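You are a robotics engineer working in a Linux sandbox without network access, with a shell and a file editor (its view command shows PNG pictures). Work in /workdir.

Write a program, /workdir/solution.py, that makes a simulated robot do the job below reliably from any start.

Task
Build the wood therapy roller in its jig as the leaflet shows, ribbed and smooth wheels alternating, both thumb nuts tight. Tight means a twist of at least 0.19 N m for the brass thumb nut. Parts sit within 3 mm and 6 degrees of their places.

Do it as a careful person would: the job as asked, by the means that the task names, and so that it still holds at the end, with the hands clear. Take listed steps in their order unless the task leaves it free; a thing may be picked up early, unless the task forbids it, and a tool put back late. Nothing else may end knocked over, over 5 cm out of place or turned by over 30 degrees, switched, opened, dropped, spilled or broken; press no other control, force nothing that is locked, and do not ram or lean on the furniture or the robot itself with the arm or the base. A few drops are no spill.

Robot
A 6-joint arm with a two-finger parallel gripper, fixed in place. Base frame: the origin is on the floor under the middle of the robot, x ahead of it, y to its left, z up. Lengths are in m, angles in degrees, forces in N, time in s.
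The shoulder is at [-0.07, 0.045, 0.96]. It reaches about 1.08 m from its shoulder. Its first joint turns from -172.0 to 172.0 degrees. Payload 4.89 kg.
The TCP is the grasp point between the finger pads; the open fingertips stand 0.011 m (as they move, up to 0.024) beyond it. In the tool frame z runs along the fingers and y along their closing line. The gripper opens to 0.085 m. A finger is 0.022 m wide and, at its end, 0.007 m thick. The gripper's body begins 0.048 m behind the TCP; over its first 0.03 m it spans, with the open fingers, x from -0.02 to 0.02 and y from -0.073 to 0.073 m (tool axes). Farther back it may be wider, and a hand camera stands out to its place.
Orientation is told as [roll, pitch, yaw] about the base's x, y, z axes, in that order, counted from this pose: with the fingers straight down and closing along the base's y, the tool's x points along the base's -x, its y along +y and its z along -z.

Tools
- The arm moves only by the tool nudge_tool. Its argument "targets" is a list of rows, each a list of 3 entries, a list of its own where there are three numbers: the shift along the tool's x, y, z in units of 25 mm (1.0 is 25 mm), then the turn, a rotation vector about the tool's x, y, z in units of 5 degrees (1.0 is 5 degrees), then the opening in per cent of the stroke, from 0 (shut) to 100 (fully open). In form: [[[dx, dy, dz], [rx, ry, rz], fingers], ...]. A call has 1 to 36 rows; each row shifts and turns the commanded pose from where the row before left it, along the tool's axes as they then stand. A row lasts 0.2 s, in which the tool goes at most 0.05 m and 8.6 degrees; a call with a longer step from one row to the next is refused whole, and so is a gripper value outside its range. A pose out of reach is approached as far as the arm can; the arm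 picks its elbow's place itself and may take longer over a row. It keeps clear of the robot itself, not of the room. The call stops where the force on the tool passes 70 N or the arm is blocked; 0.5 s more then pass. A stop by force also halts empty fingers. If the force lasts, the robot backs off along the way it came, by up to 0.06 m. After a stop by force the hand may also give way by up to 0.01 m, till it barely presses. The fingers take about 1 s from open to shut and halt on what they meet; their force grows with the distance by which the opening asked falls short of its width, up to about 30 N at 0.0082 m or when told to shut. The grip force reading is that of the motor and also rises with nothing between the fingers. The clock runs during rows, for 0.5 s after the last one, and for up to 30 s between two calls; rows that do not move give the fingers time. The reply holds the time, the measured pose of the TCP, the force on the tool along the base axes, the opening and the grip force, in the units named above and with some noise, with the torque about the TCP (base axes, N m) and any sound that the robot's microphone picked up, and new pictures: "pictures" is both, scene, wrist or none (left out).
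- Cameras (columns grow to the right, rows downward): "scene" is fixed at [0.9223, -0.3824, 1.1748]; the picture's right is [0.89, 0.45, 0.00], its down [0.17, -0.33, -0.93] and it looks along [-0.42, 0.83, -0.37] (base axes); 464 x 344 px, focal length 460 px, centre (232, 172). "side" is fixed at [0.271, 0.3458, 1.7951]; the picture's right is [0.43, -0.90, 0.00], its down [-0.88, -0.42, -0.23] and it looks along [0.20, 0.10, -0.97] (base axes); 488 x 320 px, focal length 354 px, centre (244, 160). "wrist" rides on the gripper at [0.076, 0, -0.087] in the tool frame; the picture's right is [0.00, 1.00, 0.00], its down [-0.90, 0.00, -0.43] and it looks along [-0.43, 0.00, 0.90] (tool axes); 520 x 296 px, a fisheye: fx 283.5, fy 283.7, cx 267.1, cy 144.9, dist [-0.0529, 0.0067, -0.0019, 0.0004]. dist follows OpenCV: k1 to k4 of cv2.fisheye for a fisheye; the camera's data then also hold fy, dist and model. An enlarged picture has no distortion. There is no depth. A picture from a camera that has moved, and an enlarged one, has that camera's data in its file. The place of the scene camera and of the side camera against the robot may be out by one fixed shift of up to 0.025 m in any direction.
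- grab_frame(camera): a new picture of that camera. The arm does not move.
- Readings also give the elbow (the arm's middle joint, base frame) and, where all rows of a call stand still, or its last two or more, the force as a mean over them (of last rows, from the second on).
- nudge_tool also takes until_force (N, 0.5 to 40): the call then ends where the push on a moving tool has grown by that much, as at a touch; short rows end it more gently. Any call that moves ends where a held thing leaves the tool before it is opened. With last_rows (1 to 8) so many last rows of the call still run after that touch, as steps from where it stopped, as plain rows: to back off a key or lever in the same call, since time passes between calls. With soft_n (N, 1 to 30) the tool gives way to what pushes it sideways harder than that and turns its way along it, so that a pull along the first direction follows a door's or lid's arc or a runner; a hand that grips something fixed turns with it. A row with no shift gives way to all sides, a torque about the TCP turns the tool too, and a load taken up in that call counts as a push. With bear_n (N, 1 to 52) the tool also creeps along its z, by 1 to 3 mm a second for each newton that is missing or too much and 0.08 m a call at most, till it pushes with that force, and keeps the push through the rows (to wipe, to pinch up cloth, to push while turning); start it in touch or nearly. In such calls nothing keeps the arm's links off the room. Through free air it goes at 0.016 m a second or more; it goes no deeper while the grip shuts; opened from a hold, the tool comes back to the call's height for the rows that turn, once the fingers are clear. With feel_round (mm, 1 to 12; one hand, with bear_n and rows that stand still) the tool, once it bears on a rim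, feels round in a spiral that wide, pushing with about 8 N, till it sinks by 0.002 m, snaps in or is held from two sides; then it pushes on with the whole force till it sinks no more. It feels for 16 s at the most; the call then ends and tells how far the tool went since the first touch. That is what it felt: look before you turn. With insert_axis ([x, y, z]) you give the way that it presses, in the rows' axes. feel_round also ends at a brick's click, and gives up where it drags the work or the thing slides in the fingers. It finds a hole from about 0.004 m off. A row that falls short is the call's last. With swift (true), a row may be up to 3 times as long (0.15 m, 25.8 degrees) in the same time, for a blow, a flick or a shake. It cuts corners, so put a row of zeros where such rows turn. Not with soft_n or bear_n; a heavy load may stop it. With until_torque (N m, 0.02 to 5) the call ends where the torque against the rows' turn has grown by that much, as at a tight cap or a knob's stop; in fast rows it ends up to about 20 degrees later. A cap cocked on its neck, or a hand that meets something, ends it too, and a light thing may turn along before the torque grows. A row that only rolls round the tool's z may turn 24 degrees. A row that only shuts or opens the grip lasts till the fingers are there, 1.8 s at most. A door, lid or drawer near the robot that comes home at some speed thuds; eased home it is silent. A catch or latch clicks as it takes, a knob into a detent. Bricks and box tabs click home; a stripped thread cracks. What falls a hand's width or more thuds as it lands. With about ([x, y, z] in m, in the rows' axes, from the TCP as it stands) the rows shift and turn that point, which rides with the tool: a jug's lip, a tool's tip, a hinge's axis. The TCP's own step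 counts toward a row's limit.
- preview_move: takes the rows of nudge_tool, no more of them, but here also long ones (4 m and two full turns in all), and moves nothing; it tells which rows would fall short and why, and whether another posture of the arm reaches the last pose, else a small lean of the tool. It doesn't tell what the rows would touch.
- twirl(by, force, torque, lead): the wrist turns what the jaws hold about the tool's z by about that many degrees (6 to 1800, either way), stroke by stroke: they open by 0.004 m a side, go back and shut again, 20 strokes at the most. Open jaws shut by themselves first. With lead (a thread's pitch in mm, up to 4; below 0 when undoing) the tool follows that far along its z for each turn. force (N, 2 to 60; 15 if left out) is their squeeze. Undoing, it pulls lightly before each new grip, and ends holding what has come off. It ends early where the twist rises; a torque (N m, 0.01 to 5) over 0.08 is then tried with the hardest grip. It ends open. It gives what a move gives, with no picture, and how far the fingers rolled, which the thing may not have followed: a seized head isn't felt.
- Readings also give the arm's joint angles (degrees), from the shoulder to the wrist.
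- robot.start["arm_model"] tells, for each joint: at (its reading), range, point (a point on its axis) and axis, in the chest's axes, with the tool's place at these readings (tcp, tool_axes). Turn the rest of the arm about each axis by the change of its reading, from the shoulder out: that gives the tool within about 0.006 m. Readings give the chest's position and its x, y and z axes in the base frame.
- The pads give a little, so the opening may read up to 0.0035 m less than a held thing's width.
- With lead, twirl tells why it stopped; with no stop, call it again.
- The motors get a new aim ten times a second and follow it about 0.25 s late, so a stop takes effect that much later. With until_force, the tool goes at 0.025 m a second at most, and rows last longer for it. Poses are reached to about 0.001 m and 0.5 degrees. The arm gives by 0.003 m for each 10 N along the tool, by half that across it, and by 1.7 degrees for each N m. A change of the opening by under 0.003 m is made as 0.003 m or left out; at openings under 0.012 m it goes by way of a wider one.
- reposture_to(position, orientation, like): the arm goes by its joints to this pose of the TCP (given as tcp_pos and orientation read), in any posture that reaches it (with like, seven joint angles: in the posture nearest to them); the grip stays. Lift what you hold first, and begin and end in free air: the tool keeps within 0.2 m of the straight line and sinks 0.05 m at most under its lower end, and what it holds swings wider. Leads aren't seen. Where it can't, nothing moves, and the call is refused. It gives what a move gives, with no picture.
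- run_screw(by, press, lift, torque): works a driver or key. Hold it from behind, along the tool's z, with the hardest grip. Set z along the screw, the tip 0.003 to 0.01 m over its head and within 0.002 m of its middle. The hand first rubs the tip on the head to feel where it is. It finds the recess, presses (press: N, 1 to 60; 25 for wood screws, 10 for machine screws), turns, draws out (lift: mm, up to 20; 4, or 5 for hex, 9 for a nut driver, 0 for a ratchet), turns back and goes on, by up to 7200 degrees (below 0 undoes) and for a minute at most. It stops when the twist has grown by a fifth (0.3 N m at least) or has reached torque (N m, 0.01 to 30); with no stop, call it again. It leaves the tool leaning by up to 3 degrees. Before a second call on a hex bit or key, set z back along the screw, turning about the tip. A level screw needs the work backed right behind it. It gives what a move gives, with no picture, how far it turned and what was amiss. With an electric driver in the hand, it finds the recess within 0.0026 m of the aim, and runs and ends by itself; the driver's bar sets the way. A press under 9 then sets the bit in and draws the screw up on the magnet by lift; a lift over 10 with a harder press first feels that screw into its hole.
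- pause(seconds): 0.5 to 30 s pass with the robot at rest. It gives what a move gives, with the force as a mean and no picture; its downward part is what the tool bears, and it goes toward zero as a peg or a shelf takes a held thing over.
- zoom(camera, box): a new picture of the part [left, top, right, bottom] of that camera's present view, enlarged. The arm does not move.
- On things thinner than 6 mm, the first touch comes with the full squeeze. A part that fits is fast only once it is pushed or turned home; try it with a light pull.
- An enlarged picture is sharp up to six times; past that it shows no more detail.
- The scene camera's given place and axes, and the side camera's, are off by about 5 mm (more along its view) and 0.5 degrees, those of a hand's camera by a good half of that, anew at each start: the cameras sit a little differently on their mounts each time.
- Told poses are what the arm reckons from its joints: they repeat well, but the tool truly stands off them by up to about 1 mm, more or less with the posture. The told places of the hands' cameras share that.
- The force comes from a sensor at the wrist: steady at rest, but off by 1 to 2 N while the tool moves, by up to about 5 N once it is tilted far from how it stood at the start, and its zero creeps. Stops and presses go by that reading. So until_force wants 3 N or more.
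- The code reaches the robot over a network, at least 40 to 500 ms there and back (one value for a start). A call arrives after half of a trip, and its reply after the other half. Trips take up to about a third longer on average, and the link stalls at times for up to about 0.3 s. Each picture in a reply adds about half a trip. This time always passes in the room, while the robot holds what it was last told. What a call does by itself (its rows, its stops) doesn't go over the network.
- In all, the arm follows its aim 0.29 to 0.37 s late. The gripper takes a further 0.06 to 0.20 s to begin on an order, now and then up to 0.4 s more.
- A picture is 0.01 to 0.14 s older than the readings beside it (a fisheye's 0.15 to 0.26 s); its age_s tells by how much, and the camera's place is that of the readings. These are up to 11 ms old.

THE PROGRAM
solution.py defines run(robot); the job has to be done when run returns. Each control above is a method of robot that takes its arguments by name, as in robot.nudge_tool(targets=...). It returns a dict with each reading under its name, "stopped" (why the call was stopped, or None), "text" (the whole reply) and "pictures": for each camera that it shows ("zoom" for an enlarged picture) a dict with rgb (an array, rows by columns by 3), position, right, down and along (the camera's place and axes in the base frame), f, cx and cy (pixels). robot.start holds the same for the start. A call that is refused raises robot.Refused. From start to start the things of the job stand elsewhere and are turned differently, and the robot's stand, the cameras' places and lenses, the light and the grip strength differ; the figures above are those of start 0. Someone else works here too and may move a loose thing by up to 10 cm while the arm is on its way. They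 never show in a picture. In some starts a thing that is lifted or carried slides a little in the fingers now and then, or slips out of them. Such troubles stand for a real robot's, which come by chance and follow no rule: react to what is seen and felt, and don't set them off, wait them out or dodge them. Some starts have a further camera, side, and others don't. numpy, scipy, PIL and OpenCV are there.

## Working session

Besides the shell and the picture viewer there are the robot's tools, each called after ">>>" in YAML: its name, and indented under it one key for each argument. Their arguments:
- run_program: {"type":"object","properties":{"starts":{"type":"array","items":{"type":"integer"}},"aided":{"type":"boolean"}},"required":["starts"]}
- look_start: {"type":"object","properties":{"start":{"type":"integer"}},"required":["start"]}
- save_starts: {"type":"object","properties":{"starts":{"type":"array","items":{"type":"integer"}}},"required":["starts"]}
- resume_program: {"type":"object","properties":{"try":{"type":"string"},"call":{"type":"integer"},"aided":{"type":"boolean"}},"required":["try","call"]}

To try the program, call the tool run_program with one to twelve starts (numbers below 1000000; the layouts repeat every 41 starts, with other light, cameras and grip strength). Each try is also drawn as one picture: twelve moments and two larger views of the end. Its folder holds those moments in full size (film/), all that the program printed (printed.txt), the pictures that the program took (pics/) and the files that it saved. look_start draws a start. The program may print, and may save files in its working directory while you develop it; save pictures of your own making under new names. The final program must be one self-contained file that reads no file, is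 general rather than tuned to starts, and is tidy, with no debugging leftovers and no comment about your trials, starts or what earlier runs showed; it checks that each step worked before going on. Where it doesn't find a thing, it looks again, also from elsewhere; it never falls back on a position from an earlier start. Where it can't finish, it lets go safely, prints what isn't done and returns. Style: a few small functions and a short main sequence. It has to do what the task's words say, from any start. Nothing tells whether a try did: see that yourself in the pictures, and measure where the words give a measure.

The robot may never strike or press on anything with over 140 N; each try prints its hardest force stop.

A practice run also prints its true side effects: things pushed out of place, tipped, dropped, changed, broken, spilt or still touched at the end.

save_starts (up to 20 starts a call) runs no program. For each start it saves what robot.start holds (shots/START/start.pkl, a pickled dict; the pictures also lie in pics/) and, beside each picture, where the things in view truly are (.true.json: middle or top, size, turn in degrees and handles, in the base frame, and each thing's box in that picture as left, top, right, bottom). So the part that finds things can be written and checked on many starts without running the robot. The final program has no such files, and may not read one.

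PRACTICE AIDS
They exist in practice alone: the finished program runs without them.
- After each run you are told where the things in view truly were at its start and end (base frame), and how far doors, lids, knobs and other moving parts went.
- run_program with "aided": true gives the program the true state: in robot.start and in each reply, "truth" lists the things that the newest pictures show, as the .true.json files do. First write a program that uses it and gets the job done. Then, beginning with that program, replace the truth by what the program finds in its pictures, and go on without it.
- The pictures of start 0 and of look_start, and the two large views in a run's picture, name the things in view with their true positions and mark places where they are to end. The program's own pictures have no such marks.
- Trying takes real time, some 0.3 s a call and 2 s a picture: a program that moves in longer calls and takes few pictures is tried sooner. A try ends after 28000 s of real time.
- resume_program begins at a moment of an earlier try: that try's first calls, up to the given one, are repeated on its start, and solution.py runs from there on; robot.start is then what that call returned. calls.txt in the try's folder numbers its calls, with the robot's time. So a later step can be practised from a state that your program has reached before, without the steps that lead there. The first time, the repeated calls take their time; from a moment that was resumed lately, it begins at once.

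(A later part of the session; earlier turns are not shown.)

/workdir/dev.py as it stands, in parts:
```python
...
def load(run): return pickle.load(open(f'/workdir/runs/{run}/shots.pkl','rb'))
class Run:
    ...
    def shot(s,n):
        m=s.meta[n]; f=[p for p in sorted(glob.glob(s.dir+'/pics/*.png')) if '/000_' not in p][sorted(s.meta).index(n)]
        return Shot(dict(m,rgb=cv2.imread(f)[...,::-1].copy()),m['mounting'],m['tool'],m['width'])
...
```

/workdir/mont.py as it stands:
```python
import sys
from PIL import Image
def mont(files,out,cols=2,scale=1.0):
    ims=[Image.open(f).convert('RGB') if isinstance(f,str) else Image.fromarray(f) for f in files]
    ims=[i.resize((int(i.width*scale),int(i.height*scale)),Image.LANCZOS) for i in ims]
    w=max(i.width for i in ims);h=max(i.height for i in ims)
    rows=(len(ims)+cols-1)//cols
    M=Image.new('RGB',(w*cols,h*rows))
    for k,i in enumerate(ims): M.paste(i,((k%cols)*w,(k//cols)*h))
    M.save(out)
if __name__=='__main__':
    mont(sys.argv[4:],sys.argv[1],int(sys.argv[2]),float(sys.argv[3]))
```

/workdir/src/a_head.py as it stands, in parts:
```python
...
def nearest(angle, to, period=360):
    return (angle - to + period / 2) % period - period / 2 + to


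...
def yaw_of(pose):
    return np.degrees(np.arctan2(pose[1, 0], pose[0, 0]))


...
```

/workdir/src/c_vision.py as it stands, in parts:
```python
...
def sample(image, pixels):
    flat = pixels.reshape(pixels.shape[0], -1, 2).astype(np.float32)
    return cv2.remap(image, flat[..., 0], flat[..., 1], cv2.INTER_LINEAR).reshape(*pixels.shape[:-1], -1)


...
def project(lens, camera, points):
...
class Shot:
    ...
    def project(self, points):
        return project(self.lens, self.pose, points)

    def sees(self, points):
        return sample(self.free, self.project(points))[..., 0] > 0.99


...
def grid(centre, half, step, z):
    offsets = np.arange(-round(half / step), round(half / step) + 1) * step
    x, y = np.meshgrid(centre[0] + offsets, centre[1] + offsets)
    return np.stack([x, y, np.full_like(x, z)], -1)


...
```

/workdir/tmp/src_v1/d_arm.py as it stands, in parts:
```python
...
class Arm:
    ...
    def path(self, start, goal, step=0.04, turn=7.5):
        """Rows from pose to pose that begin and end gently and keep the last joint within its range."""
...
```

```bash
cd /workdir && cat src/e_job.py
```

```text
# ---------------------------------------------------------------- finding parts

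@dataclass(frozen=True)
class Kind:
    name: str
    coarse: object      # its shape for a search from afar
    shape: object       # its shape from close by
    middle: float       # the height that a close picture of it is aimed at
    radius: float       # how much such a picture has to show
    width: float        # between the fingers
    hold: float         # where the pads press, above its underside
    beyond: float       # how far the fingertips reach past that
    round: bool = True


FRAME = Kind("frame", wooden_base_shape, frame_shape, 0.04, 0.125, 0.060, 0.092, 0.014, round=False)
BAR = Kind("side bar", bar_shape, bar_shape, BAR_HEIGHT, 0.125, BAR_WIDTH, 0.007, 0.0045, round=False)
RIBBED = Kind("ribbed wheel", wheel_shape, bore_shape, WHEEL_HEIGHT, 0.06, 0.0432, 0.010, 0.006)
SMOOTH = Kind("smooth wheel", wheel_shape, smooth_shape, WHEEL_HEIGHT, 0.06, 0.0428, 0.010, 0.006)
NUT = Kind("thumb nut", nut_shape, nut_shape, NUT_HEIGHT, 0.05, 0.0255, 0.0075, 0.005)

AREA = (0.65, 0.45), 0.5        # the middle and half the side of the square that is searched
FLAT = 0.05, 0.05               # the spread in tilt of a part that lies on its underside


class Cell:
    """The arm and what is known about the bench."""

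    def __init__(self, robot):
        self.arm = Arm(robot)
        self.views, self.stock, self.surveys = [], {}, 0
        self.jig = self.frame = None
        self.origin = None      # where the part that was taken last lay
        self.spots = []         # places within easy reach that parts have been taken from
        self.blocked = []       # poses of the tool that it could not come down to


def survey(cell):
    """Takes new pictures of the whole bench, each time from somewhat different places."""
    arm = cell.arm
    shift = (0, 8, -8)[cell.surveys % 3]
    stations = sorted([(60, 0.54), (48, 0.70), (30, 0.54), (18, 0.68)], reverse=arm.azimuth(arm.tool) > 40)
    cell.views, cell.stock, cell.surveys = [], {}, cell.surveys + 1
    for azimuth, distance in stations:
        arm.travel(hand(arm.pivot + distance * heading(azimuth + shift) + 1.08 * UP, azimuth + shift), STROKE)
        cell.views.append(arm.snap())


def over_jig(cell, point, margin=0.0):
    x, y, _ = carry(inv(cell.jig), point)
    return abs(x) < 0.11 + margin and abs(y) < 0.025 + margin


def ways_round(kind, pose):
    return [pose, pose @ placed(0, 180)] if kind is FRAME else [pose]


def candidates(cell, kind, doubt):
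    """Where the survey shows this kind of part, the best place first; with doubt, less clear ones too."""
    views = cell.views
    if kind.round:
        step = 0.001 if kind is NUT else 0.0015
        found = scan(views, kind.coarse, TRAY - 0.001, *AREA, step, count=16, apart=0.018)
    else:
        found = scan(views, kind.coarse, TRAY, *AREA, 0.002, range(0, 180, 2), 5, 0.02)
        found = [best_fit(views, kind.shape, ways_round(kind, pose), (4, 4, 2, *FLAT, 2), 0.005)[::-1]
                 for _, pose in found]
        found.sort(key=lambda item: -item[0])
    least = (0.6 if kind.coarse is wheel_shape else 0.5) - 0.05 * doubt
    poses = [pose for score, pose in found if score > least and not over_jig(cell, pose[:3, 3])]
    if kind.coarse is not wheel_shape:
        return poses[:2 + doubt]
    poses = [pose for pose in poses if doubt > 1 or (paleness(views, pose) > 4.92) == (kind is RIBBED)]
    return poses if doubt else sorted(poses, key=cell.arm.distance)


def match(kind, shot, guess):
    """The part's pose in a close picture, near a guess; None if it is not there."""
    if kind.round:
        found = scan([shot], kind.shape, guess[2, 3], guess[:2, 3], 0.036, 0.0008 if kind is SMOOTH else 0.0004)
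        pose, quality = best_fit([shot], kind.shape, [guess, *(p for _, p in found)], (2, 2, 2, *FLAT, 0.01), 0.002)
    else:
        pose, quality = best_fit([shot], kind.shape, ways_round(kind, guess), (4, 4, 2, *FLAT, 2), 0.005)
    return pose if quality > 0.5 else None


def inspect(arm, kind, guess):
    """Looks closely from above; gives the part's pose and the picture, or None if it is not there."""
    height, angle = (CLEAR, 12) if kind.round else (CLEAR + 0.04, 22)
    shot = arm.view(carry(guess, kind.middle * UP), kind.radius, grip_yaws(arm, kind, guess)[0], height, angle)
    pose = match(kind, shot, guess)
    if pose is None or kind.coarse is wheel_shape and (ribbing([shot], pose) > 0.05) != (kind is RIBBED):
        return None
    return pose, shot


def locate(cell, kind):
    for doubt in (0, 0, 0, 1, 2):
        if kind not in cell.stock:
            cell.stock[kind] = candidates(cell, kind, doubt)
        while cell.stock[kind]:
            found = inspect(cell.arm, kind, cell.stock[kind][0])
            if found:
                return found
            cell.stock[kind].pop(0)
        survey(cell)
    raise Hopeless(f"no {kind.name} is to be seen")


def find_jig(cell):
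    """Finds the jig; the first time, the camera's mounting is calibrated on it too."""
    arm = cell.arm
    for _ in range(3):
        survey(cell)
        for _, guess in scan(cell.views, jig_shape, BENCH, *AREA, 0.002, range(0, 180, 2), 2):
            middle, ahead = carry(guess, JIG_RIM * UP), arm.azimuth(guess)
            shots = [arm.view(middle, 0.13, ahead + turn, height) for turn, height in ((-90, CLEAR), (0, 0.96), (90, CLEAR))]
            mounting = np.zeros(6) if cell.jig is None else None
            pose, quality = fit(cell.views + shots, jig_shape, guess, (5, 5, 0.01, 0.01, 0.01, 3), 0.008, mounting)
            if quality > 0.45:
                cell.jig, arm.mounting = pose, arm.mounting if mounting is None else mounting
                return
    raise Hopeless("the jig is not to be seen")


def jig_in_place(cell, shot):
    return fit([shot], jig_shape, cell.jig, (0.7, 0.7, 0.3, *FLAT, 0.3), 0.0015)[1] > 0.22


def frame_views(cell, turns=(-60, 60)):
    yaw = nearest(yaw_of(cell.jig), cell.arm.azimuth(cell.jig), 180)
    return [cell.arm.view(carry(cell.jig, 0.105 * UP), 0.11, yaw + turn, 0.98) for turn in turns]


def measure_frame(cell):
    """Measures the frame from both sides, and checks that it stands in the jig.

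    The first time, its handle tells which way round it stands; later only the rods' tips show.
    """
    shape, guesses = uprights_shape, ways_round(FRAME, raised(cell.jig, JIG_FLOOR))
    if cell.frame is not None:
        shape, guesses = tips_shape, [max(guesses, key=lambda guess: guess[:3, 0] @ cell.frame[:3, 0])]
    pose, quality = best_fit(frame_views(cell), shape, guesses, (2, 2, 2, 1, 1, 1), 0.003)
    if quality < 0.4 or abs(pose[2, 3] - BENCH - JIG_FLOOR) > 0.003 or tilt_of(pose) > 2:
        raise Failed("the frame does not stand in the jig")
    cell.frame = placed([*carry(pose, 0.11 * UP)[:2], pose[2, 3]], yaw_of(pose))


# ---------------------------------------------------------------- taking and placing parts

def grip_yaws(arm, kind, pose):
    """The yaws at which the hand can take the part, the easiest first."""
    ahead = arm.azimuth(pose)
    if kind.round:
        return sorted(ahead + np.arange(-90, 91, 10), key=lambda yaw: abs(yaw - ahead))
    return [nearest(yaw_of(pose) + 90 * (kind is FRAME), ahead, 180)]


def hindered(cell, tool):
    """Whether the gripper's body or its camera would meet the frame, or something met before."""
    body = carry(tool, [[0, 0.06, -0.05], [0, -0.06, -0.05], [0.08, 0, -0.087]])
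    return (any(over_jig(cell, point, 0.015) for point in body)
            or any(norm(carry(other, [0.08, 0, -0.087]) - body[2]) < 0.04 for other in cell.blocked))


def plan_grasp(cell, kind, pose, shot):
    """The yaw with most room for the hand, and the most upright pose of the tool that reaches."""
    arm = cell.arm
    yaws, hold = np.array(grip_yaws(arm, kind, pose)), carry(pose, kind.hold * UP)
    if kind.round:
        turns = np.abs(yaws - yaws[0]) * (0.01 if arm.distance(pose) < 0.9 else 0.1)
        hindrance = [100 * hindered(cell, hand(hold + 0.015 * UP, yaw)) for yaw in yaws]
        yaws = yaws[np.argsort(clutter([shot], pose, kind.width, yaws) + turns + hindrance)]
    for yaw in yaws:
        for lean in range(0, 43, 6):
            shift = [-0.011 * np.sin(np.radians(lean)), 0, kind.beyond - finger_length(kind.width)]
            tool = changed(hand(hold, yaw, lean), [*shift, 0, 0, 0])
            if arm.reaches(raised(tool, 0.05)):
                return yaw, tool
    raise Failed(f"the {kind.name} is out of reach")


def grasp(cell, kind, pose, shot, yaw, tool):
    """Takes a part that has just been inspected, and lifts it a little."""
    arm, turn = cell.arm, 0.01 if kind.round else 1
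    arm.travel(raised(tool, 0.05), kind.width + 0.014)
    closer = arm.zoom(carry(pose, kind.middle * UP), kind.radius)
    seen = match(kind, closer, pose)
    if seen is None or norm(seen[:3, 3] - pose[:3, 3]) > 0.006:
        raise Failed(f"the {kind.name} has been moved")
    seen, _ = fit([shot, closer], kind.shape, pose, (3, 3, 3, *FLAT, turn), 0.003)
    tool = placed(seen[:3, 3] - pose[:3, 3]) @ tool
    if not (arm.ease(raised(tool, 0.015)) and arm.ease(tool)) and arm.tool[2, 3] > tool[2, 3] + 0.003:
        cell.blocked.append(hand(tool[:3, 3], yaw))
        raise Failed(f"the hand met something beside the {kind.name}")
    arm.grip(0)
    if abs(arm.width - kind.width) > 0.005:
        raise Failed(f"the fingers missed the {kind.name}")
    cell.origin = placed(seen[:3, 3], yaw) if kind.round else seen
    arm.held, arm.held_width = inv(arm.tool) @ cell.origin, arm.width
    arm.held[1, 3] = 0
    measure_held(arm, kind, (1, 1, 0.2, *FLAT, turn))
    arm.move(raised(arm.tool, 0.03), step=0.015)


def measure_held(arm, kind, spread, slides=(0,)):
    """Measures how the part sits in the fingers, and tells how far along them it has slid."""
    shot = arm.zoom(carry(arm.tool @ arm.held, kind.middle * UP), 0.04 if kind.round else kind.radius)
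    known = shot.tool @ arm.held
    pose, _ = best_fit([shot], kind.shape, [raised(known, slide) for slide in slides], spread, 0.003)
    arm.held = inv(shot.tool) @ pose
    return abs(pose[2, 3] - known[2, 3])


def release(arm):
    arm.grip(arm.held_width + 0.013)
    arm.move(raised(arm.tool, 0.025), arm.above(raised(arm.tool, 0.025)))


def set_down(arm, pose):
    arm.travel(raised(pose, 0.03) @ inv(arm.held))
    arm.ease(raised(pose, -0.006) @ inv(arm.held))
    release(arm)


def fetch(cell, kind):
    """Takes a part. A round one that only a leaning hand reaches is brought nearer and taken again."""
    arm = cell.arm
    for _ in range(3):
        pose, shot = locate(cell, kind)
        yaw, tool = plan_grasp(cell, kind, pose, shot)
        if not kind.round or tool[2, 2] < -0.999:
            grasp(cell, kind, pose, shot, yaw, tool)
            if arm.distance(pose) < 0.87:
                cell.spots.append(placed(cell.origin[:3, 3], arm.azimuth(pose)))
            return
        survey(cell)
        spot = min(cell.spots, key=lambda spot: clutter(cell.views, spot, 0.03, (0, 60, 120)).sum()
                   + 10 * norm(spot[:3, 3] - pose[:3, 3]))
        cell.stock[kind] = [spot, pose]
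        grasp(cell, kind, pose, shot, yaw, tool)
        set_down(arm, spot)
    raise Failed(f"the {kind.name} cannot be brought within reach")


def facing_out(arm, target):
    """The target, turned end for end if the hand comes to it more easily that way."""
    tool = target @ inv(arm.held)
    return target if abs(nearest(yaw_of(tool) + 180 - arm.azimuth(tool), 0)) <= 90 else target @ placed(0, 180)


def lower(cell, kind, target, entry, accuracy=0.001):
    """Lowers the held part into its place, which it meets at the height entry above it.

    Where it lands on an edge, it is lifted and tried a little to the side.
    """
    arm = cell.arm
    target = facing_out(arm, target)

    def aim(height, aside=0):
        return arm.leaning(target @ placed(aside + height * UP) @ inv(arm.held))

    arm.travel(aim(entry + 0.02))
    if kind is not BAR and not jig_in_place(cell, arm.snap()):      # the bar hides the jig
        raise Failed("the jig has been moved")
    spread = (0.05, 1, 5, *FLAT, 0.01) if kind.round else (4, 4, 6, 2, 2, 2)
    for aside in [0, 0, *(2 * accuracy * heading(yaw) for yaw in (90, 270, 0, 180, 45, 225, 135, 315))]:
        if measure_held(arm, kind, spread, (0, -0.004, 0.004)) > 6 * accuracy:
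            raise Failed(f"the {kind.name} has slid in the fingers")
        for _ in range(3):
            goal = aim(entry + 0.004, aside)
            arm.ease(goal)
            if norm(arm.tool[:2, 3] - goal[:2, 3]) < accuracy:
                break
        with suppress(Failed):      # what slips out now falls into its place, as the step's check will tell
            arm.ease(aim(-0.003, aside), 6)
        if arm.held is None or (arm.tool @ arm.held)[2, 3] < target[2, 3] + 0.003:
            cell.stock.get(kind, [None]).pop(0)
            return
        arm.move(raised(arm.tool, 0.004))
    raise Failed(f"the {kind.name} does not go into its place")


# ---------------------------------------------------------------- the steps

def seat_frame(cell):
    fetch(cell, FRAME)
    lower(cell, FRAME, raised(cell.jig, JIG_FLOOR), JIG_RIM - JIG_FLOOR)
    release(cell.arm)
    measure_frame(cell)


def wheel_on_top(cell, shot, kind, seat):
    """Whether the top of a stack has this kind's shade, judged against the jig's white rim."""
    rim = carry(cell.jig, [[x, y, JIG_RIM] for x in np.linspace(-0.1, 0.1, 21) for y in (-0.027, 0.027)])
    white = np.percentile(sample(shot.colour, shot.project(rim[shot.sees(rim)])).mean(-1), 70)
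    shade = paleness([shot], seat) - white
    return shade > -0.9 if kind is RIBBED else shade < -0.65


def thread_wheel(cell, layer, rod):
    arm, kind = cell.arm, RIBBED if (layer + rod) % 2 else SMOOTH
    height = BAR_HEIGHT + layer * WHEEL_HEIGHT
    lowest = max(height, ROD_TOP[rod] - 0.062)      # any lower, and the rod would meet the gripper's body
    fetch(cell, kind)
    lower(cell, kind, cell.frame @ placed([ROD_X[rod], 0, lowest]), ROD_TOP[rod] - lowest)
    release(arm)
    shot = arm.zoom(carry(cell.frame, 0.1 * UP), 0.11)
    frame, quality = fit([shot], tips_shape, cell.frame, (1, 1, 0.1, *FLAT, 0.4), 0.0015)
    cell.frame = frame if quality > 0.4 else cell.frame
    seat = cell.frame @ placed([ROD_X[rod], 0, height])
    if not (wheel_on_top(cell, shot, kind, seat) or any(wheel_on_top(cell, s, kind, seat) for s in frame_views(cell))):
        raise Failed(f"the {kind.name} is not on its rod")


def lay_bar(cell):
    seat = raised(cell.frame, HANDLE_TOP)
    fetch(cell, BAR)
    lower(cell, BAR, seat, ROD_TOP[0] - HANDLE_TOP)
    release(cell.arm)
    bar, quality = fit(frame_views(cell), bar_shape, seat, (2, 2, 3, 1, 1, 1), 0.004)
    if quality < 0.3 or bar[2, 3] > seat[2, 3] + 0.003:
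        raise Failed("the side bar does not lie on the rods")


def run_down(arm, stud):
    """Turns the nut that sits on the stud until it is tight on the side bar."""
    seat = raised(stud, HANDLE_TOP + BAR_HEIGHT)
    for _ in range(8):
        arm.held = None
        arm.read(arm.robot.twirl(by=1800, force=15, torque=0.3, lead=1.0))
        tight = "rose to the torque" in arm.reply["text"]
        shot = arm.zoom(carry(seat, NUT_HEIGHT * UP), 0.04)
        guesses = [raised(seat, height) for height in (0, 0.004, 0.008)]
        nut, quality = best_fit([shot], nut_shape, guesses, (0.3, 0.5, 3, *FLAT, 0.01), 0.002)
        if quality < 0.35:
            raise Failed("the thumb nut has come off its stud")
        if tight and nut[2, 3] < seat[2, 3] + 0.0035:
            return
    raise Hopeless("a thumb nut does not get tight")


def fit_nut(cell, rod):
    arm = cell.arm
    stud = cell.frame @ placed([ROD_X[rod], 0, 0])
    shots = [arm.view(carry(stud, ROD_TOP[rod] * UP), 0.03, arm.azimuth(stud) + turn) for turn in (70, -70)]
    stud, quality = fit(shots, stud_shape, stud, (2, 2, 0.5, *FLAT, 0.01), 0.002)
    if quality < 0.4:
        raise Failed("a stud is not where it was")
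    fetch(cell, NUT)
    lower(cell, NUT, raised(stud, ROD_TOP[rod] - 0.006), 0.006, 0.0004)
    run_down(arm, stud)
    release(arm)


def let_go(cell):
    """Puts what is held back where it lay, and draws the hand up."""
    arm = cell.arm
    if arm.held is not None:
        set_down(arm, cell.origin)
    else:
        arm.grip(max(arm.opening, arm.width + 0.013))
        arm.move(arm.above(arm.tool))


def recover(cell):
    """Frees the hand, and makes sure again where the jig and the frame are."""
    let_go(cell)
    if not jig_in_place(cell, cell.arm.view(carry(cell.jig, JIG_RIM * UP), 0.13, cell.arm.azimuth(cell.jig), 0.96)):
        find_jig(cell)
    if cell.frame is not None:
        measure_frame(cell)


def attempt(cell, step, *arguments):
    for tried in range(7):
        try:
            if tried:
                recover(cell)
            return step(cell, *arguments)
        except Failed as trouble:
            reason = trouble
    raise Hopeless(reason)


def run(robot):
    cell = Cell(robot)
    steps = [("the frame in the jig", seat_frame),
             *((f"wheel {layer + 1} on rod {rod}", thread_wheel, layer, rod) for layer in range(4) for rod in (1, 2, 3)),
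             ("the side bar", lay_bar), ("the first thumb nut", fit_nut, 0), ("the second thumb nut", fit_nut, 3)]
    try:
        find_jig(cell)
        while steps:
            attempt(cell, *steps[0][1:])
            steps.pop(0)
    except (Failed, Hopeless, robot.Refused) as trouble:
        print(f"Stopped, because {trouble}. Not done: {', '.join(step[0] for step in steps)}.")
        with suppress(Failed, robot.Refused):
            let_go(cell)
    with suppress(Failed, robot.Refused):
        cell.arm.move(cell.arm.outward(raised(cell.arm.tool, 0.12), -0.1))
```

```bash
cd /workdir && cat devhook.py build.sh dev.py rep.py lg.sh t15.py ed.py; ls runs; nproc; free -g
```

```text
# ================= development hooks
import pickle, time, traceback, inspect as _inspect
np.set_printoptions(precision=2,suppress=True,linewidth=200)
_L=open('log.txt','w'); _FITS=[]; _T={'n':0,'truth':[]}
def log(*a): print(*a,file=_L,flush=True)
def _p(p): return '[%.1f %.1f %.1f y%.1f t%.1f]'%(*(p[:3,3]*1e3),yaw_of(p),tilt_of(p))
class _Robot:
    def __init__(s,r): s._r=r; s.start=r.start; s.Refused=r.Refused
    def __getattr__(s,name):
        def f(**k):
            t0=time.time(); r=getattr(s._r,name)(**k); _T['n']+=1; _T[name]=_T.get(name,0)+time.time()-t0; _T['#'+name]=_T.get('#'+name,0)+1
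            if r.get('truth') and r.get('pictures'): _T['truth']=r['truth']
            for p in (r.get('pictures') or {}).values(): p['n']=_T['n']
            if name=='nudge_tool':
                log('    #%d t%.0f rows%d g%.0f %s -> %s %s w%.1f F%s %s'%(_T['n'],r['clock'],len(k['targets']),k['targets'][-1][2],' '.join(f'{a}={b}' for a,b in k.items() if a!='targets'),(np.array(r['tcp_pos'])*1e3).round(1),r['orientation'],r['grip_width']*1e3,r['force'],(r['stopped'] or '')[:150]),*[l for l in r['text'].split('\n') if any(w in l for w in('sound','heard','short','felt','feel'))])
            elif name in('twirl','pause'): log('    #%d'%_T['n'],name,k,' | '.join(l for l in r['text'].split('\n') if not l.startswith(('chest','elbow','joint'))))
            return r
        return f
def _near(p):
    if not _T['truth']: return ''
    t=min(_T['truth'],key=lambda t:norm(np.array(t['centre'][:2])-p[:2,3])+abs(t['foot_top_z'][0]-p[2,3]))
    return 'true %s d=%s dz=%.1f yaw%.0f tilt%.0f'%(t['name'],((p[:2,3]-t['centre'][:2])*1e3).round(1),(p[2,3]-t['foot_top_z'][0])*1e3,t['yaw'],t['tilt'])
_fit=fit
def fit(shots,shape,pose,spread,reach=0.003,mounting=None):
    p,q=_fit(shots,shape,pose,spread,reach,mounting)
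    who=_inspect.stack(0)[1].function
    who=[f.function for f in _inspect.stack(0)[1:7] if f.function[0]!='<' and f.function!='best_fit'][0]
    if who not in('candidates',):
        d=inv(pose)@p
        log('  fit',who,shape.__name__,[s.lens['n'] for s in shots],_p(p),'q%.2f'%q,'step',(d[:3,3]*1e3).round(1),_near(p),*([] if mounting is None else [mounting[:3]*1e3,np.degrees(mounting[3:])]))
        _FITS.append(dict(who=who,shape=shape.__name__,n=[s.lens['n'] for s in shots],prior=pose,spread=spread,reach=reach,pose=p,q=q,truth=_T['truth']))
    return p,q
_SHOTS={}
_init=Shot.__init__
def _shot(s,picture,mounting,tool,width):
    _init(s,picture,mounting,tool,width); _SHOTS[picture['n']]=dict({k:v for k,v in picture.items() if k!='rgb'},tool=tool,width=width,mounting=mounting.copy())
Shot.__init__=_shot
def _wrap(name,show=None):
    f=globals().get(name)
    if f is None: return
    def g(*a,**k):
        if not show: log(name,*[getattr(x,'name',x) for x in a if isinstance(x,(int,Kind))])
        try: r=f(*a,**k)
        except (Failed,Hopeless) as e: log('!! FAILED in',name,':',e); raise
        if show: log('  ',name,show(r))
        return r
    globals()[name]=g
for _n in 'survey find_jig seat_frame thread_wheel lay_bar fit_nut set_down recover'.split(): _wrap(_n)
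_wrap('ribbing',lambda r:'%.3f'%r); _wrap('wheel_on_top',lambda r:r)
_wrap('candidates',lambda r:[(round(p[0,3]*1e3),round(p[1,3]*1e3)) for p in r])
_pal=paleness
def paleness(shots,w):
    r=_pal(shots,w)
    if len(shots)==1: log('   paleness %.2f'%r)
    return r
_run=run
def run(robot):
    t=time.time()
    try: _run(_Robot(robot))
    except Exception: log(traceback.format_exc()); print(traceback.format_exc()[-600:])
    log({k:round(v) for k,v in _T.items() if k!='truth'},'cpu',time.process_time(),'real',time.time()-t)
    pickle.dump((_SHOTS,_FITS),open('meta.pkl','wb'))
#!/bin/bash
cd /workdir
if [ "$1" = final ]; then cat src/[a-z]_*.py > solution.py; else cat src/[a-z]_*.py $1 devhook.py > solution.py; fi
python -m py_compile solution.py && wc -l solution.py
import glob,pickle,time,cv2,json
exec(''.join(open(f).read() for f in sorted(glob.glob('/workdir/src/[a-z]_*.py'))))
from mont import mont
np.set_printoptions(precision=2,suppress=True,linewidth=170)
def old(s,mounting=np.zeros(6),width=0.085):
    T=np.eye(4);T[:3,3],T[:3,:3]=s['pose']; return Shot(s,mounting,T,width)
def load(run): return pickle.load(open(f'/workdir/runs/{run}/shots.pkl','rb'))
class Run:
    def __init__(s,name):
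        s.dir=glob.glob(f'/workdir/runs/{name}')[0]; s.meta,s.fits=pickle.load(open(s.dir+'/meta.pkl','rb'))
    def shot(s,n):
        m=s.meta[n]; f=[p for p in sorted(glob.glob(s.dir+'/pics/*.png')) if '/000_' not in p][sorted(s.meta).index(n)]
        return Shot(dict(m,rgb=cv2.imread(f)[...,::-1].copy()),m['mounting'],m['tool'],m['width'])
def draw(shot,shape=None,pose=None):
    im=shot.lens['rgb'].copy(); 
    cs,_=cv2.findContours(shot.free.astype(np.uint8),cv2.RETR_LIST,cv2.CHAIN_APPROX_SIMPLE); cv2.drawContours(im,cs,-1,(255,255,0),1)
    if shape:
        r=shape(carry(np.linalg.inv(pose),shot.pose[:3,3]))
        for q in shot.project(carry(pose,r[:,:3])): cv2.circle(im,(int(round(q[0]*16)),int(round(q[1]*16))),14,(0,255,0),-1,cv2.LINE_AA,4)
    return im
if __name__=='__main__':
    import sys
    R=Run(sys.argv[1]); ims=[]
    for n in map(int,sys.argv[4:]):
        F=[f for f in R.fits if n in f['n']]
        ims.append(draw(R.shot(n),globals()[F[-1]['shape']],F[-1]['pose']) if F else draw(R.shot(n)))
    mont(ims,'tmp/a.png',int(sys.argv[2]),float(sys.argv[3]))
import sys,glob,re
for d in sorted(glob.glob(f'/workdir/runs/{sys.argv[1]}*')):
    L=open(d+'/log.txt').read().split('\n'); step=''; out=[]
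    for l in L:
        if re.match('(seat|thread|lay|fit_nut)',l): step=l.replace('thread_wheel ','w').replace('fit_','').replace(' ','')
        if l.startswith('!!'): out.append(f'{step}: '+l.split(':',1)[1].strip())
        if 'Traceback' in l: out.append('CRASH')
        if 'heard' in l: out.append(f'{step}: '+re.search(r'heard: [^|]*',l)[0])
        if l.startswith('set_down'): out.append(f'{step}: set_down')
    tw=[(re.search(r'rolled: (\S+)',l)[1]+('T' if 'rose to' in l else '!' if 'stopped' in l else '')) for l in L if 'twirl {' in l]
    print(d.split('/')[-1],'last',step,'surveys',sum(l=='survey' for l in L),'descents',sum('until_force=6' in l for l in L),tw,re.search(r'real \d+',L[-2])[0] if 'real' in L[-2] else '')
    print('    '+'; '.join(out))
#!/bin/bash
# lg.sh run pattern before after
grep -m${5:-1} -B$3 -A$4 "$2" runs/$1/log.txt | sed 's/stopped in row \([0-9]*\): the force.*/STOP\1/; s/stopped in row.*the held thing.*/LEFT/; s/ until_force=/ uf/; s/_shape//; s/measure_held/mh/; s/  */ /g; s/ pale wheel//; s/ dark wheel//' | cut -c1-170
from dev import *
import sys
for d in sorted(glob.glob('runs/01[23]*')):
    R=Run(d[5:]); o={740:[],744:[]}
    j=R.fits[0]; S=[R.shot(n) for n in j['n'][-3:]]
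    rim=carry(j['pose'],[[x,y,JIG_RIM] for x in np.linspace(-.1,.1,21) for y in(-.027,.027)])
    w=np.median([c for s in S for c in sample(s.colour,s.project(rim[s.sees(rim)]))[:,0]],0)
    for f in R.fits:
        if f['who']=='grasp' and f['shape'] in('bore_shape','smooth_shape','nut_shape'):
            t=min(f['truth'],key=lambda t:norm(np.array(t['centre'][:2])-f['pose'][:2,3]))
            z=round(t['foot_top_z'][0]*1e3) if f['shape']!='nut_shape' else 744
            s=R.shot(f['n'][0]); ring=carry(f['pose'],circle(0,0,0.019 if f['shape']=='nut_shape' else 0.028,ANY)[:,:3])
            c=sample(s.colour,s.project(ring))[:,0]
            if z in o: o[z].append(np.median(c[:,0]-c[:,2]))
    print(d[5:],'white %.2f'%(w[0]-w[2]),'tray %.2f..%.2f'%(min(o[744],default=0),max(o[744],default=0)),'bench',np.array(o[740]))
def sub(path,*pairs):
    s=open('/workdir/src/'+path).read()
    for a,b in zip(pairs[::2],pairs[1::2]):
        assert s.count(a)==1,(s.count(a),a)
        s=s.replace(a,b)
    open('/workdir/src/'+path,'w').write(s)
def between(path,a,b,new):
    s=open('/workdir/src/'+path).read(); i=s.index(a); j=s.index(b,i)
    open('/workdir/src/'+path,'w').write(s[:i]+new+s[j:])
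002_start0
003_start0
004_start0
005_start0
005_start1
005_start10
005_start12
005_start16
005_start2
005_start3
005_start7
006_start0
007_start0
008_start4
009_start2
009_start5
010_start5
011_start0
011_start10
011_start3
011_start5
012_start0
012_start1
012_start10
012_start2
012_start3
012_start4
012_start5
012_start7
013_start0
013_start1
013_start10
013_start13
013_start3
013_start6
013_start8
013_start9
2
               total        used        free      shared  buff/cache   available
Mem:               3           0           3           0           0           3
Swap:              0           0           0
```

View /workdir/start0/pics/000_scene.png

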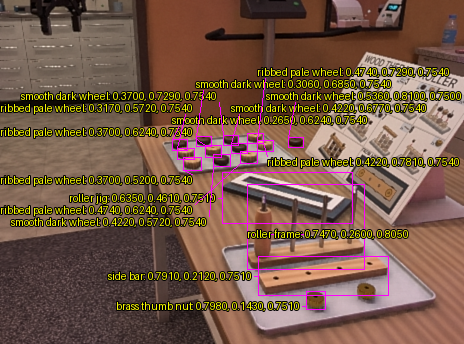

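```bash
cd /workdir && sed -i 's/\[:,0\]\]/]/; s/(ring))\[:,0\]/(ring))/' t15.py && grep -n "sample" t15.py && python t15.py
```

```text
7:    w=np.median([c for s in S for c in sample(s.colour,s.project(rim[s.sees(rim)]))],0)
13:            c=sample(s.colour,s.project(ring))
012_start0 white 0.15 tray 0.12..0.17 bench [0.57]
012_start1 white 0.11 tray 0.10..0.18 bench [0.47]
012_start10 white 0.24 tray 0.15..0.22 bench [0.45]
012_start2 white 0.16 tray 0.16..0.21 bench [0.5  0.59]
012_start3 white 0.15 tray 0.10..0.19 bench []
012_start4 white 0.20 tray 0.07..0.17 bench [0.51]
012_start5 white 0.11 tray 0.03..0.13 bench []
012_start7 white 0.19 tray 0.11..0.17 bench [0.44 0.42]
013_start0 white 0.15 tray 0.07..0.16 bench [0.57]
013_start1 white 0.11 tray 0.00..0.00 bench []
013_start10 white 0.24 tray 0.11..0.23 bench [0.46]
013_start13 white 0.06 tray 0.01..0.06 bench []
013_start3 white 0.15 tray 0.04..0.17 bench [0.48 0.48]
013_start6 white 0.10 tray 0.03..0.12 bench [0.44 0.44]
013_start8 white 0.11 tray -0.01..0.09 bench [0.37 0.47 0.49]
013_start9 white 0.12 tray 0.04..0.11 bench []
```

```bash
cd /workdir && python rep.py 013; ls shots | head -50; ls shots | wc -l
```

```text
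013_start0 last nut3 surveys 2 descents 18 ['1020.0', '900.0', '307.0T', '1010.0', '900.0', '657.0', '9.0T'] real 2105
    w33: set_down
013_start1 last seat_frame surveys 6 descents 0 [] real 121
    seat_frame: it slipped out of the fingers; seat_frame: no frame is to be seen
013_start10 last nut3 surveys 4 descents 20 ['1080.0', '900.0', '859.0', '691.0T', '1080.0', '900.0', '900.0', '777.0T'] real 2642
    w32: set_down; w33: set_down; nut3: set_down
013_start13 last w33 surveys 12 descents 12 [] real 641
    w23: set_down; w32: set_down; w33: the fingers missed the smooth wheel; w33: no smooth wheel is to be seen
013_start3 last nut3 surveys 5 descents 26 ['1100.0', '900.0', '202.0T', '1090.0', '900.0', '562.0T'] real 2075
    w32: the ribbed wheel does not go into its place; w32: set_down; w33: the hand met something beside the smooth wheel; w33: set_down; nut0: set_down
013_start6 last nut3 surveys 3 descents 26 ['980.0', '900.0', '303.0T', '1150.0', '900.0', '525.0T'] real 2144
    w01: the hand met something beside the ribbed wheel; w31: the smooth wheel does not go into its place; w31: set_down; w32: the hand met something beside the ribbed wheel; w32: set_down
013_start8 last nut3 surveys 5 descents 22 ['1060.0', '900.0', '226.0T', '1060.0', '900.0', '618.0T'] real 2135
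    w12: the ribbed wheel has been moved; w23: the hand met something beside the ribbed wheel; w23: set_down; nut0: it slipped out of the fingers
013_start9 last nut3 surveys 1 descents 27 ['1030.0', '900.0', '276.0T', '1030.0', '900.0', '672.0T'] real 2136
    w13: it slipped out of the fingers; w32: the ribbed wheel does not go into its place; w32: set_down
0
1
10
11
12
13
14
15
16
17
18
19
2
3
4
5
6
7
8
9
20
```

```bash
cd /workdir && cat > t16.py <<'E'
from dev import *
# far grasps: where, with which yaw and lean
for d in sorted(glob.glob('runs/01[23]*')):
    R=Run(d[5:]); st=pickle.load(open(f'shots/{d.split("start")[1]}/start.pkl','rb')); pv=np.array(st['arm_model']['point'][0][:2]); o=[]
    for f in R.fits:
        if f['who']=='grasp' and len(f['n'])==2:
            T=R.meta[f['n'][1]]['tool']; p=f['pose'][:2,3]; r=norm(p-pv); az=np.degrees(np.arctan2(*(p-pv)[::-1]))
            lean=np.degrees(np.arccos(-T[2,2]))
            if r>0.88: o.append('%s r%.0f dy%.0f l%.0f'%(f['shape'][:2],r*1e3,nearest(yaw_of(T)+180-az,0),lean))
    print(d[5:],'|'.join(o))
E
python t16.py
python - <<'E'
import pickle,json,glob,numpy as np
for s in range(20):
    st=pickle.load(open(f'/workdir/shots/{s}/start.pkl','rb')); pv=np.array(st['arm_model']['point'][0][:2])
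    th={}
    for f in glob.glob(f'/workdir/shots/{s}/**/*.true.json',recursive=True):
        j=json.load(open(f)); j=j if isinstance(j,list) else j.get('things',j)
        for t in j: th[(t['name'],tuple(np.round(t['centre'],2)))]=t
    w=sorted([(round(np.linalg.norm(np.array(t['centre'][:2])-pv)*1e3),round(t['foot_top_z'][0]*1e3)) for t in th.values() if 'wheel' in t['name']])
    o={t['name'][:5]+str(i%2):round(np.linalg.norm(np.array(t['centre'][:2])-pv)*1e3) for i,t in enumerate(th.values()) if 'wheel' not in t['name']}
    print(s,len(w),w[-3:],o, 'sh z',round(st['arm_model']['point'][1][2],3) if 0 else st['chest_position'] if 'chest_position' in st else '')
E
```

```text
012_start0 sm r940 dy0 l6
012_start1 sm r960 dy0 l12
012_start10 fr r893 dy85 lnan|bo r917 dy-0 lnan|bo r930 dy-0 l6|sm r982 dy-0 l18|ba r889 dy-1 lnan|ba r889 dy-1 lnan|ba r888 dy-1 lnan|ba r888 dy-1 lnan|ba r888 dy-1 lnan|ba r888 dy-2 lnan|ba r888 dy-2 lnan
012_start2 bo r921 dy-0 lnan
012_start3 bo r917 dy-50 lnan|bo r920 dy0 lnan|sm r910 dy-30 lnan
012_start4 
012_start5 bo r887 dy-0 l1|bo r908 dy20 l1|sm r885 dy-10 l1|nu r901 dy0 l1
012_start7 bo r892 dy0 lnan
013_start0 sm r940 dy-0 l6
013_start1 
013_start10 fr r893 dy84 lnan|bo r914 dy20 lnan|bo r929 dy-0 l6|sm r982 dy0 l18|ba r889 dy-1 l0|nu r930 dy0 l6
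013_start13 bo r925 dy-40 l6|bo r954 dy70 l30|sm r897 dy0 l1
013_start3 bo r917 dy-50 lnan|sm r910 dy30 lnan|bo r923 dy-0 lnan|bo r920 dy-0 lnan|sm r1011 dy10 l24|sm r1009 dy-20 l24|ba r901 dy37 lnan|nu r968 dy0 l12|nu r906 dy-0 lnan
013_start6 bo r932 dy0 l6|bo r931 dy-30 l6
013_start8 bo r928 dy0 l6|bo r927 dy-30 l6
013_start9 bo r887 dy-0 l0|bo r907 dy10 l1|bo r907 dy20 l1
0 12 [(838, 744), (861, 744), (940, 740)] {'rolle0': 737, 'rolle1': 735, 'side 0': 761, 'brass1': 752} sh z 
1 12 [(861, 744), (872, 744), (959, 740)] {'rolle0': 741, 'rolle1': 849, 'side 0': 876, 'brass1': 870} sh z 
2 12 [(835, 744), (841, 740), (920, 740)] {'rolle0': 711, 'rolle1': 779, 'side 0': 809, 'brass1': 804} sh z 
3 12 [(917, 744), (921, 744), (1008, 740)] {'rolle0': 780, 'rolle1': 864, 'side 0': 902, 'brass1': 906} sh z 
4 12 [(765, 744), (798, 744), (874, 740)] {'rolle0': 653, 'rolle1': 756, 'side 0': 782, 'brass1': 772} sh z 
5 12 [(885, 744), (887, 744), (908, 744)] {'rolle0': 715, 'rolle1': 817, 'side 0': 842, 'brass1': 831} sh z 
6 12 [(832, 744), (875, 744), (931, 740)] {'rolle0': 694, 'rolle1': 751, 'side 0': 760, 'brass1': 732} sh z 
7 12 [(832, 744), (834, 740), (892, 740)] {'rolle0': 734, 'rolle1': 820, 'side 0': 859, 'brass1': 865} sh z 
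8 12 [(822, 744), (862, 744), (927, 740)] {'rolle0': 654, 'rolle1': 770, 'side 0': 775, 'brass1': 746} sh z 
9 12 [(871, 744), (887, 744), (908, 744)] {'rolle0': 747, 'rolle1': 752, 'side 0': 777, 'brass1': 766} sh z 
10 12 [(918, 744), (931, 744), (980, 740)] {'rolle0': 823, 'rolle1': 893, 'side 0': 888, 'brass1': 850} sh z 
11 12 [(877, 744), (892, 744), (913, 744)] {'rolle0': 727, 'rolle1': 754, 'side 0': 785, 'brass1': 782} sh z 
12 12 [(863, 744), (883, 744), (962, 740)] {'rolle0': 771, 'rolle1': 847, 'side 0': 866, 'brass1': 851} sh z 
13 12 [(923, 744), (925, 744), (955, 744)] {'rolle0': 821, 'rolle1': 876, 'side 0': 891, 'brass1': 868} sh z 
14 12 [(838, 744), (866, 744), (924, 740)] {'rolle0': 706, 'rolle1': 736, 'side 0': 769, 'brass1': 768} sh z 
15 12 [(875, 744), (878, 744), (889, 744)] {'rolle0': 762, 'rolle1': 809, 'side 0': 846, 'brass1': 849} sh z 
16 12 [(816, 744), (895, 744), (966, 740)] {'rolle0': 737, 'rolle1': 844, 'side 0': 847, 'brass1': 814} sh z 
17 12 [(876, 744), (895, 744), (939, 740)] {'rolle0': 730, 'rolle1': 813, 'side 0': 853, 'brass1': 861} sh z 
18 12 [(910, 744), (930, 744), (931, 744)] {'rolle0': 778, 'rolle1': 858, 'side 0': 901, 'brass1': 912} sh z 
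19 12 [(822, 744), (838, 744), (865, 744)] {'rolle0': 689, 'rolle1': 750, 'side 0': 773, 'brass1': 760} sh z /workdir/t16.py:8: RuntimeWarning: invalid value encountered in arccos
  lean=np.degrees(np.arccos(-T[2,2]))
```

```bash
cd /workdir && cat > t17.py <<'E'
from dev import *
ims=[]
for name in ['013_start13','013_start3','013_start10','013_start6','013_start8','013_start0']:
    R=Run(name); ns=sorted(R.meta)[:4]; S=[R.shot(n) for n in ns]
    P=grid((0.5,0.68),0.3,0.0015,0.754)[::-1]
    acc=0;w=0
    for s in S:
        px=s.project(P); m=s.sees(P)[...,None]*np.exp(-(norm(px-[267,145],axis=-1)/90)**2)[...,None]
        acc=acc+sample(s.lens['rgb'].astype(np.float32),px)*m; w=w+m
    im=(acc/np.maximum(w,1e-12)).astype(np.uint8).copy(); cv2.putText(im,name,(5,15),0,0.5,(255,255,0)); ims.append(im)
mont(ims,'tmp/a.png',3,1.0)
E
python t17.py
```

```text
(no output)
```

View /workdir/tmp/a.png

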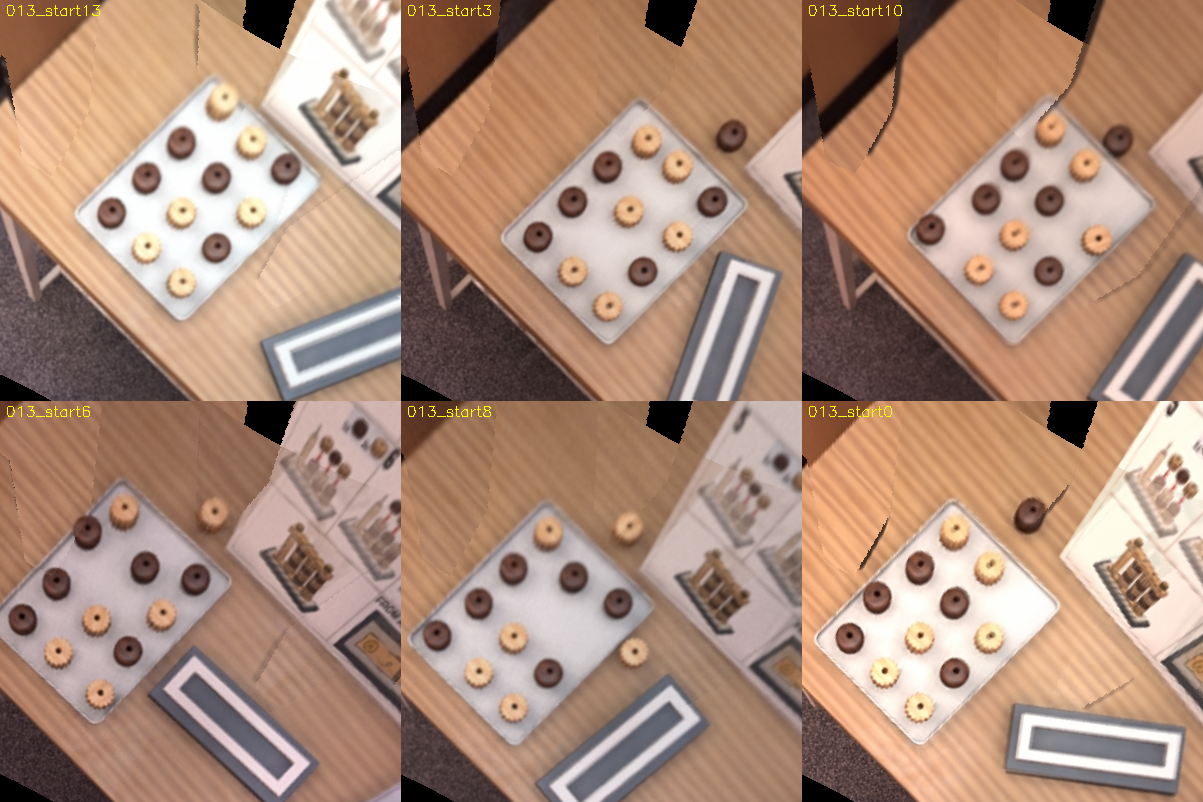

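```bash
cd /workdir && python - <<'E'
from dev import *
R=Run('013_start13'); last=None
for f in R.fits:
    if f['n'][-1]<300 or f['n'][-1]>420: continue
    w=[t for t in f['truth'] if 'smooth' in t['name'] and t['foot_top_z'][0]<0.76]
    s=str([(np.round(np.array(t['centre'])*1e3).astype(int).tolist(),round(t['tilt'])) for t in w])
    if s!=last: print(f['n'],f['who'],s)
    last=s
E
grep -n "#31[5-9] \|#32[0-9] \|#33[0-4] " runs/013_start13/log.txt | cut -c1-190
```

```text
[304] match [([632, 725, 754], 0)]
[325] measure_held [([629, 723, 754], 0)]
[335] match [([690, 639, 758], 143)]
[385] jig_in_place [([689, 636, 760], 90)]
366:    #315 t511 rows9 g100  -> [ 560.4  202.1 1081. ] [0.0, 0.3, 21.8] w85.3 F[0.3, 0.0, -0.3] 
367:    #317 t514 rows7 g100  -> [ 729.7  118.8 1080.1] [-0.2, -0.1, 10.0] w85.3 F[0.0, -0.4, 0.1] 
368:    #320 t521 rows26 g67  -> [539.  824.3 820. ] [-0.1, -30.2, 130.2] w57.1 F[-0.5, -0.4, 1.0] 
372:    #322 t524 rows6 g67 until_force=5 -> [538.8 824.  784.4] [-0.1, -30.2, 130.2] w57.1 F[-0.4, -0.1, 1.4] 
373:    #323 t526 rows4 g67 until_force=5 -> [539.5 824.5 768.9] [0.1, -29.6, 129.7] w57.1 F[-0.5, -0.5, 1.3] 
374:    #324 t532 rows1 g0  -> [539.7 823.7 769.6] [-0.4, -29.7, 130.1] w46.1 F[-0.9, -1.1, 4.9] 
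376:    #326 t534 rows5 g0  -> [540.  824.6 798.4] [-0.2, -29.7, 129.9] w45.2 F[-0.7, -1.0, -0.9] 
378:    #328 t538 rows6 g0  -> [583.4 770.8 920.8] [0.0, -29.6, 129.7] w43.5 F[-0.3, -0.5, 0.9] 
379:    #329 t542 rows17 g0  -> [528.6 707.6 799. ] [-0.1, -29.5, 56.8] w43.5 F[0.7, -0.4, 0.6] 
380:    #330 t544 rows6 g0 until_force=5 -> [527.3 707.3 775.7] [-0.5, -29.9, 56.5] w42.0 F[0.5, -0.3, -0.3] stopped in row 5: the force on the tool changed by as much as was asked; the comm
381:    #331 t546 rows1 g70  -> [527.2 707.3 776. ] [-0.5, -29.9, 56.5] w59.2 F[0.6, -0.2, 0.1] 
382:    #332 t548 rows7 g70  -> [488.4 651.1 920.4] [-0.5, -29.9, 56.5] w59.2 F[1.1, 0.0, 0.3] 
383:    #334 t551 rows7 g100  -> [541.7 731.8 920.2] [-0.1, 0.2, 56.8] w85.3 F[0.0, -0.4, -0.1] 
```

```bash
cd /workdir && ls runs/013_start13 runs/013_start13/film; python - <<'E'
import cv2,glob,sys
sys.path.insert(0,'/workdir')
from mont import mont
fs=sorted(glob.glob('/workdir/runs/013_start13/film/*.png'))
print(cv2.imread(fs[0]).shape)
mont([cv2.imread(f)[...,::-1] for f in fs[4:10]],'/workdir/tmp/a.png',3,0.8)
E
```

```text
runs/013_start13:
calls.txt
film
film.png
log.txt
meta.pkl
pics
printed.txt
solution.py

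runs/013_start13/film:
00_0s.png
01_26s.png
02_65s.png
03_92s.png
04_122s.png
05_180s.png
06_225s.png
07_314s.png
08_390s.png
09_486s.png
10_672s.png
11_712s.png
(400, 640, 3)
```

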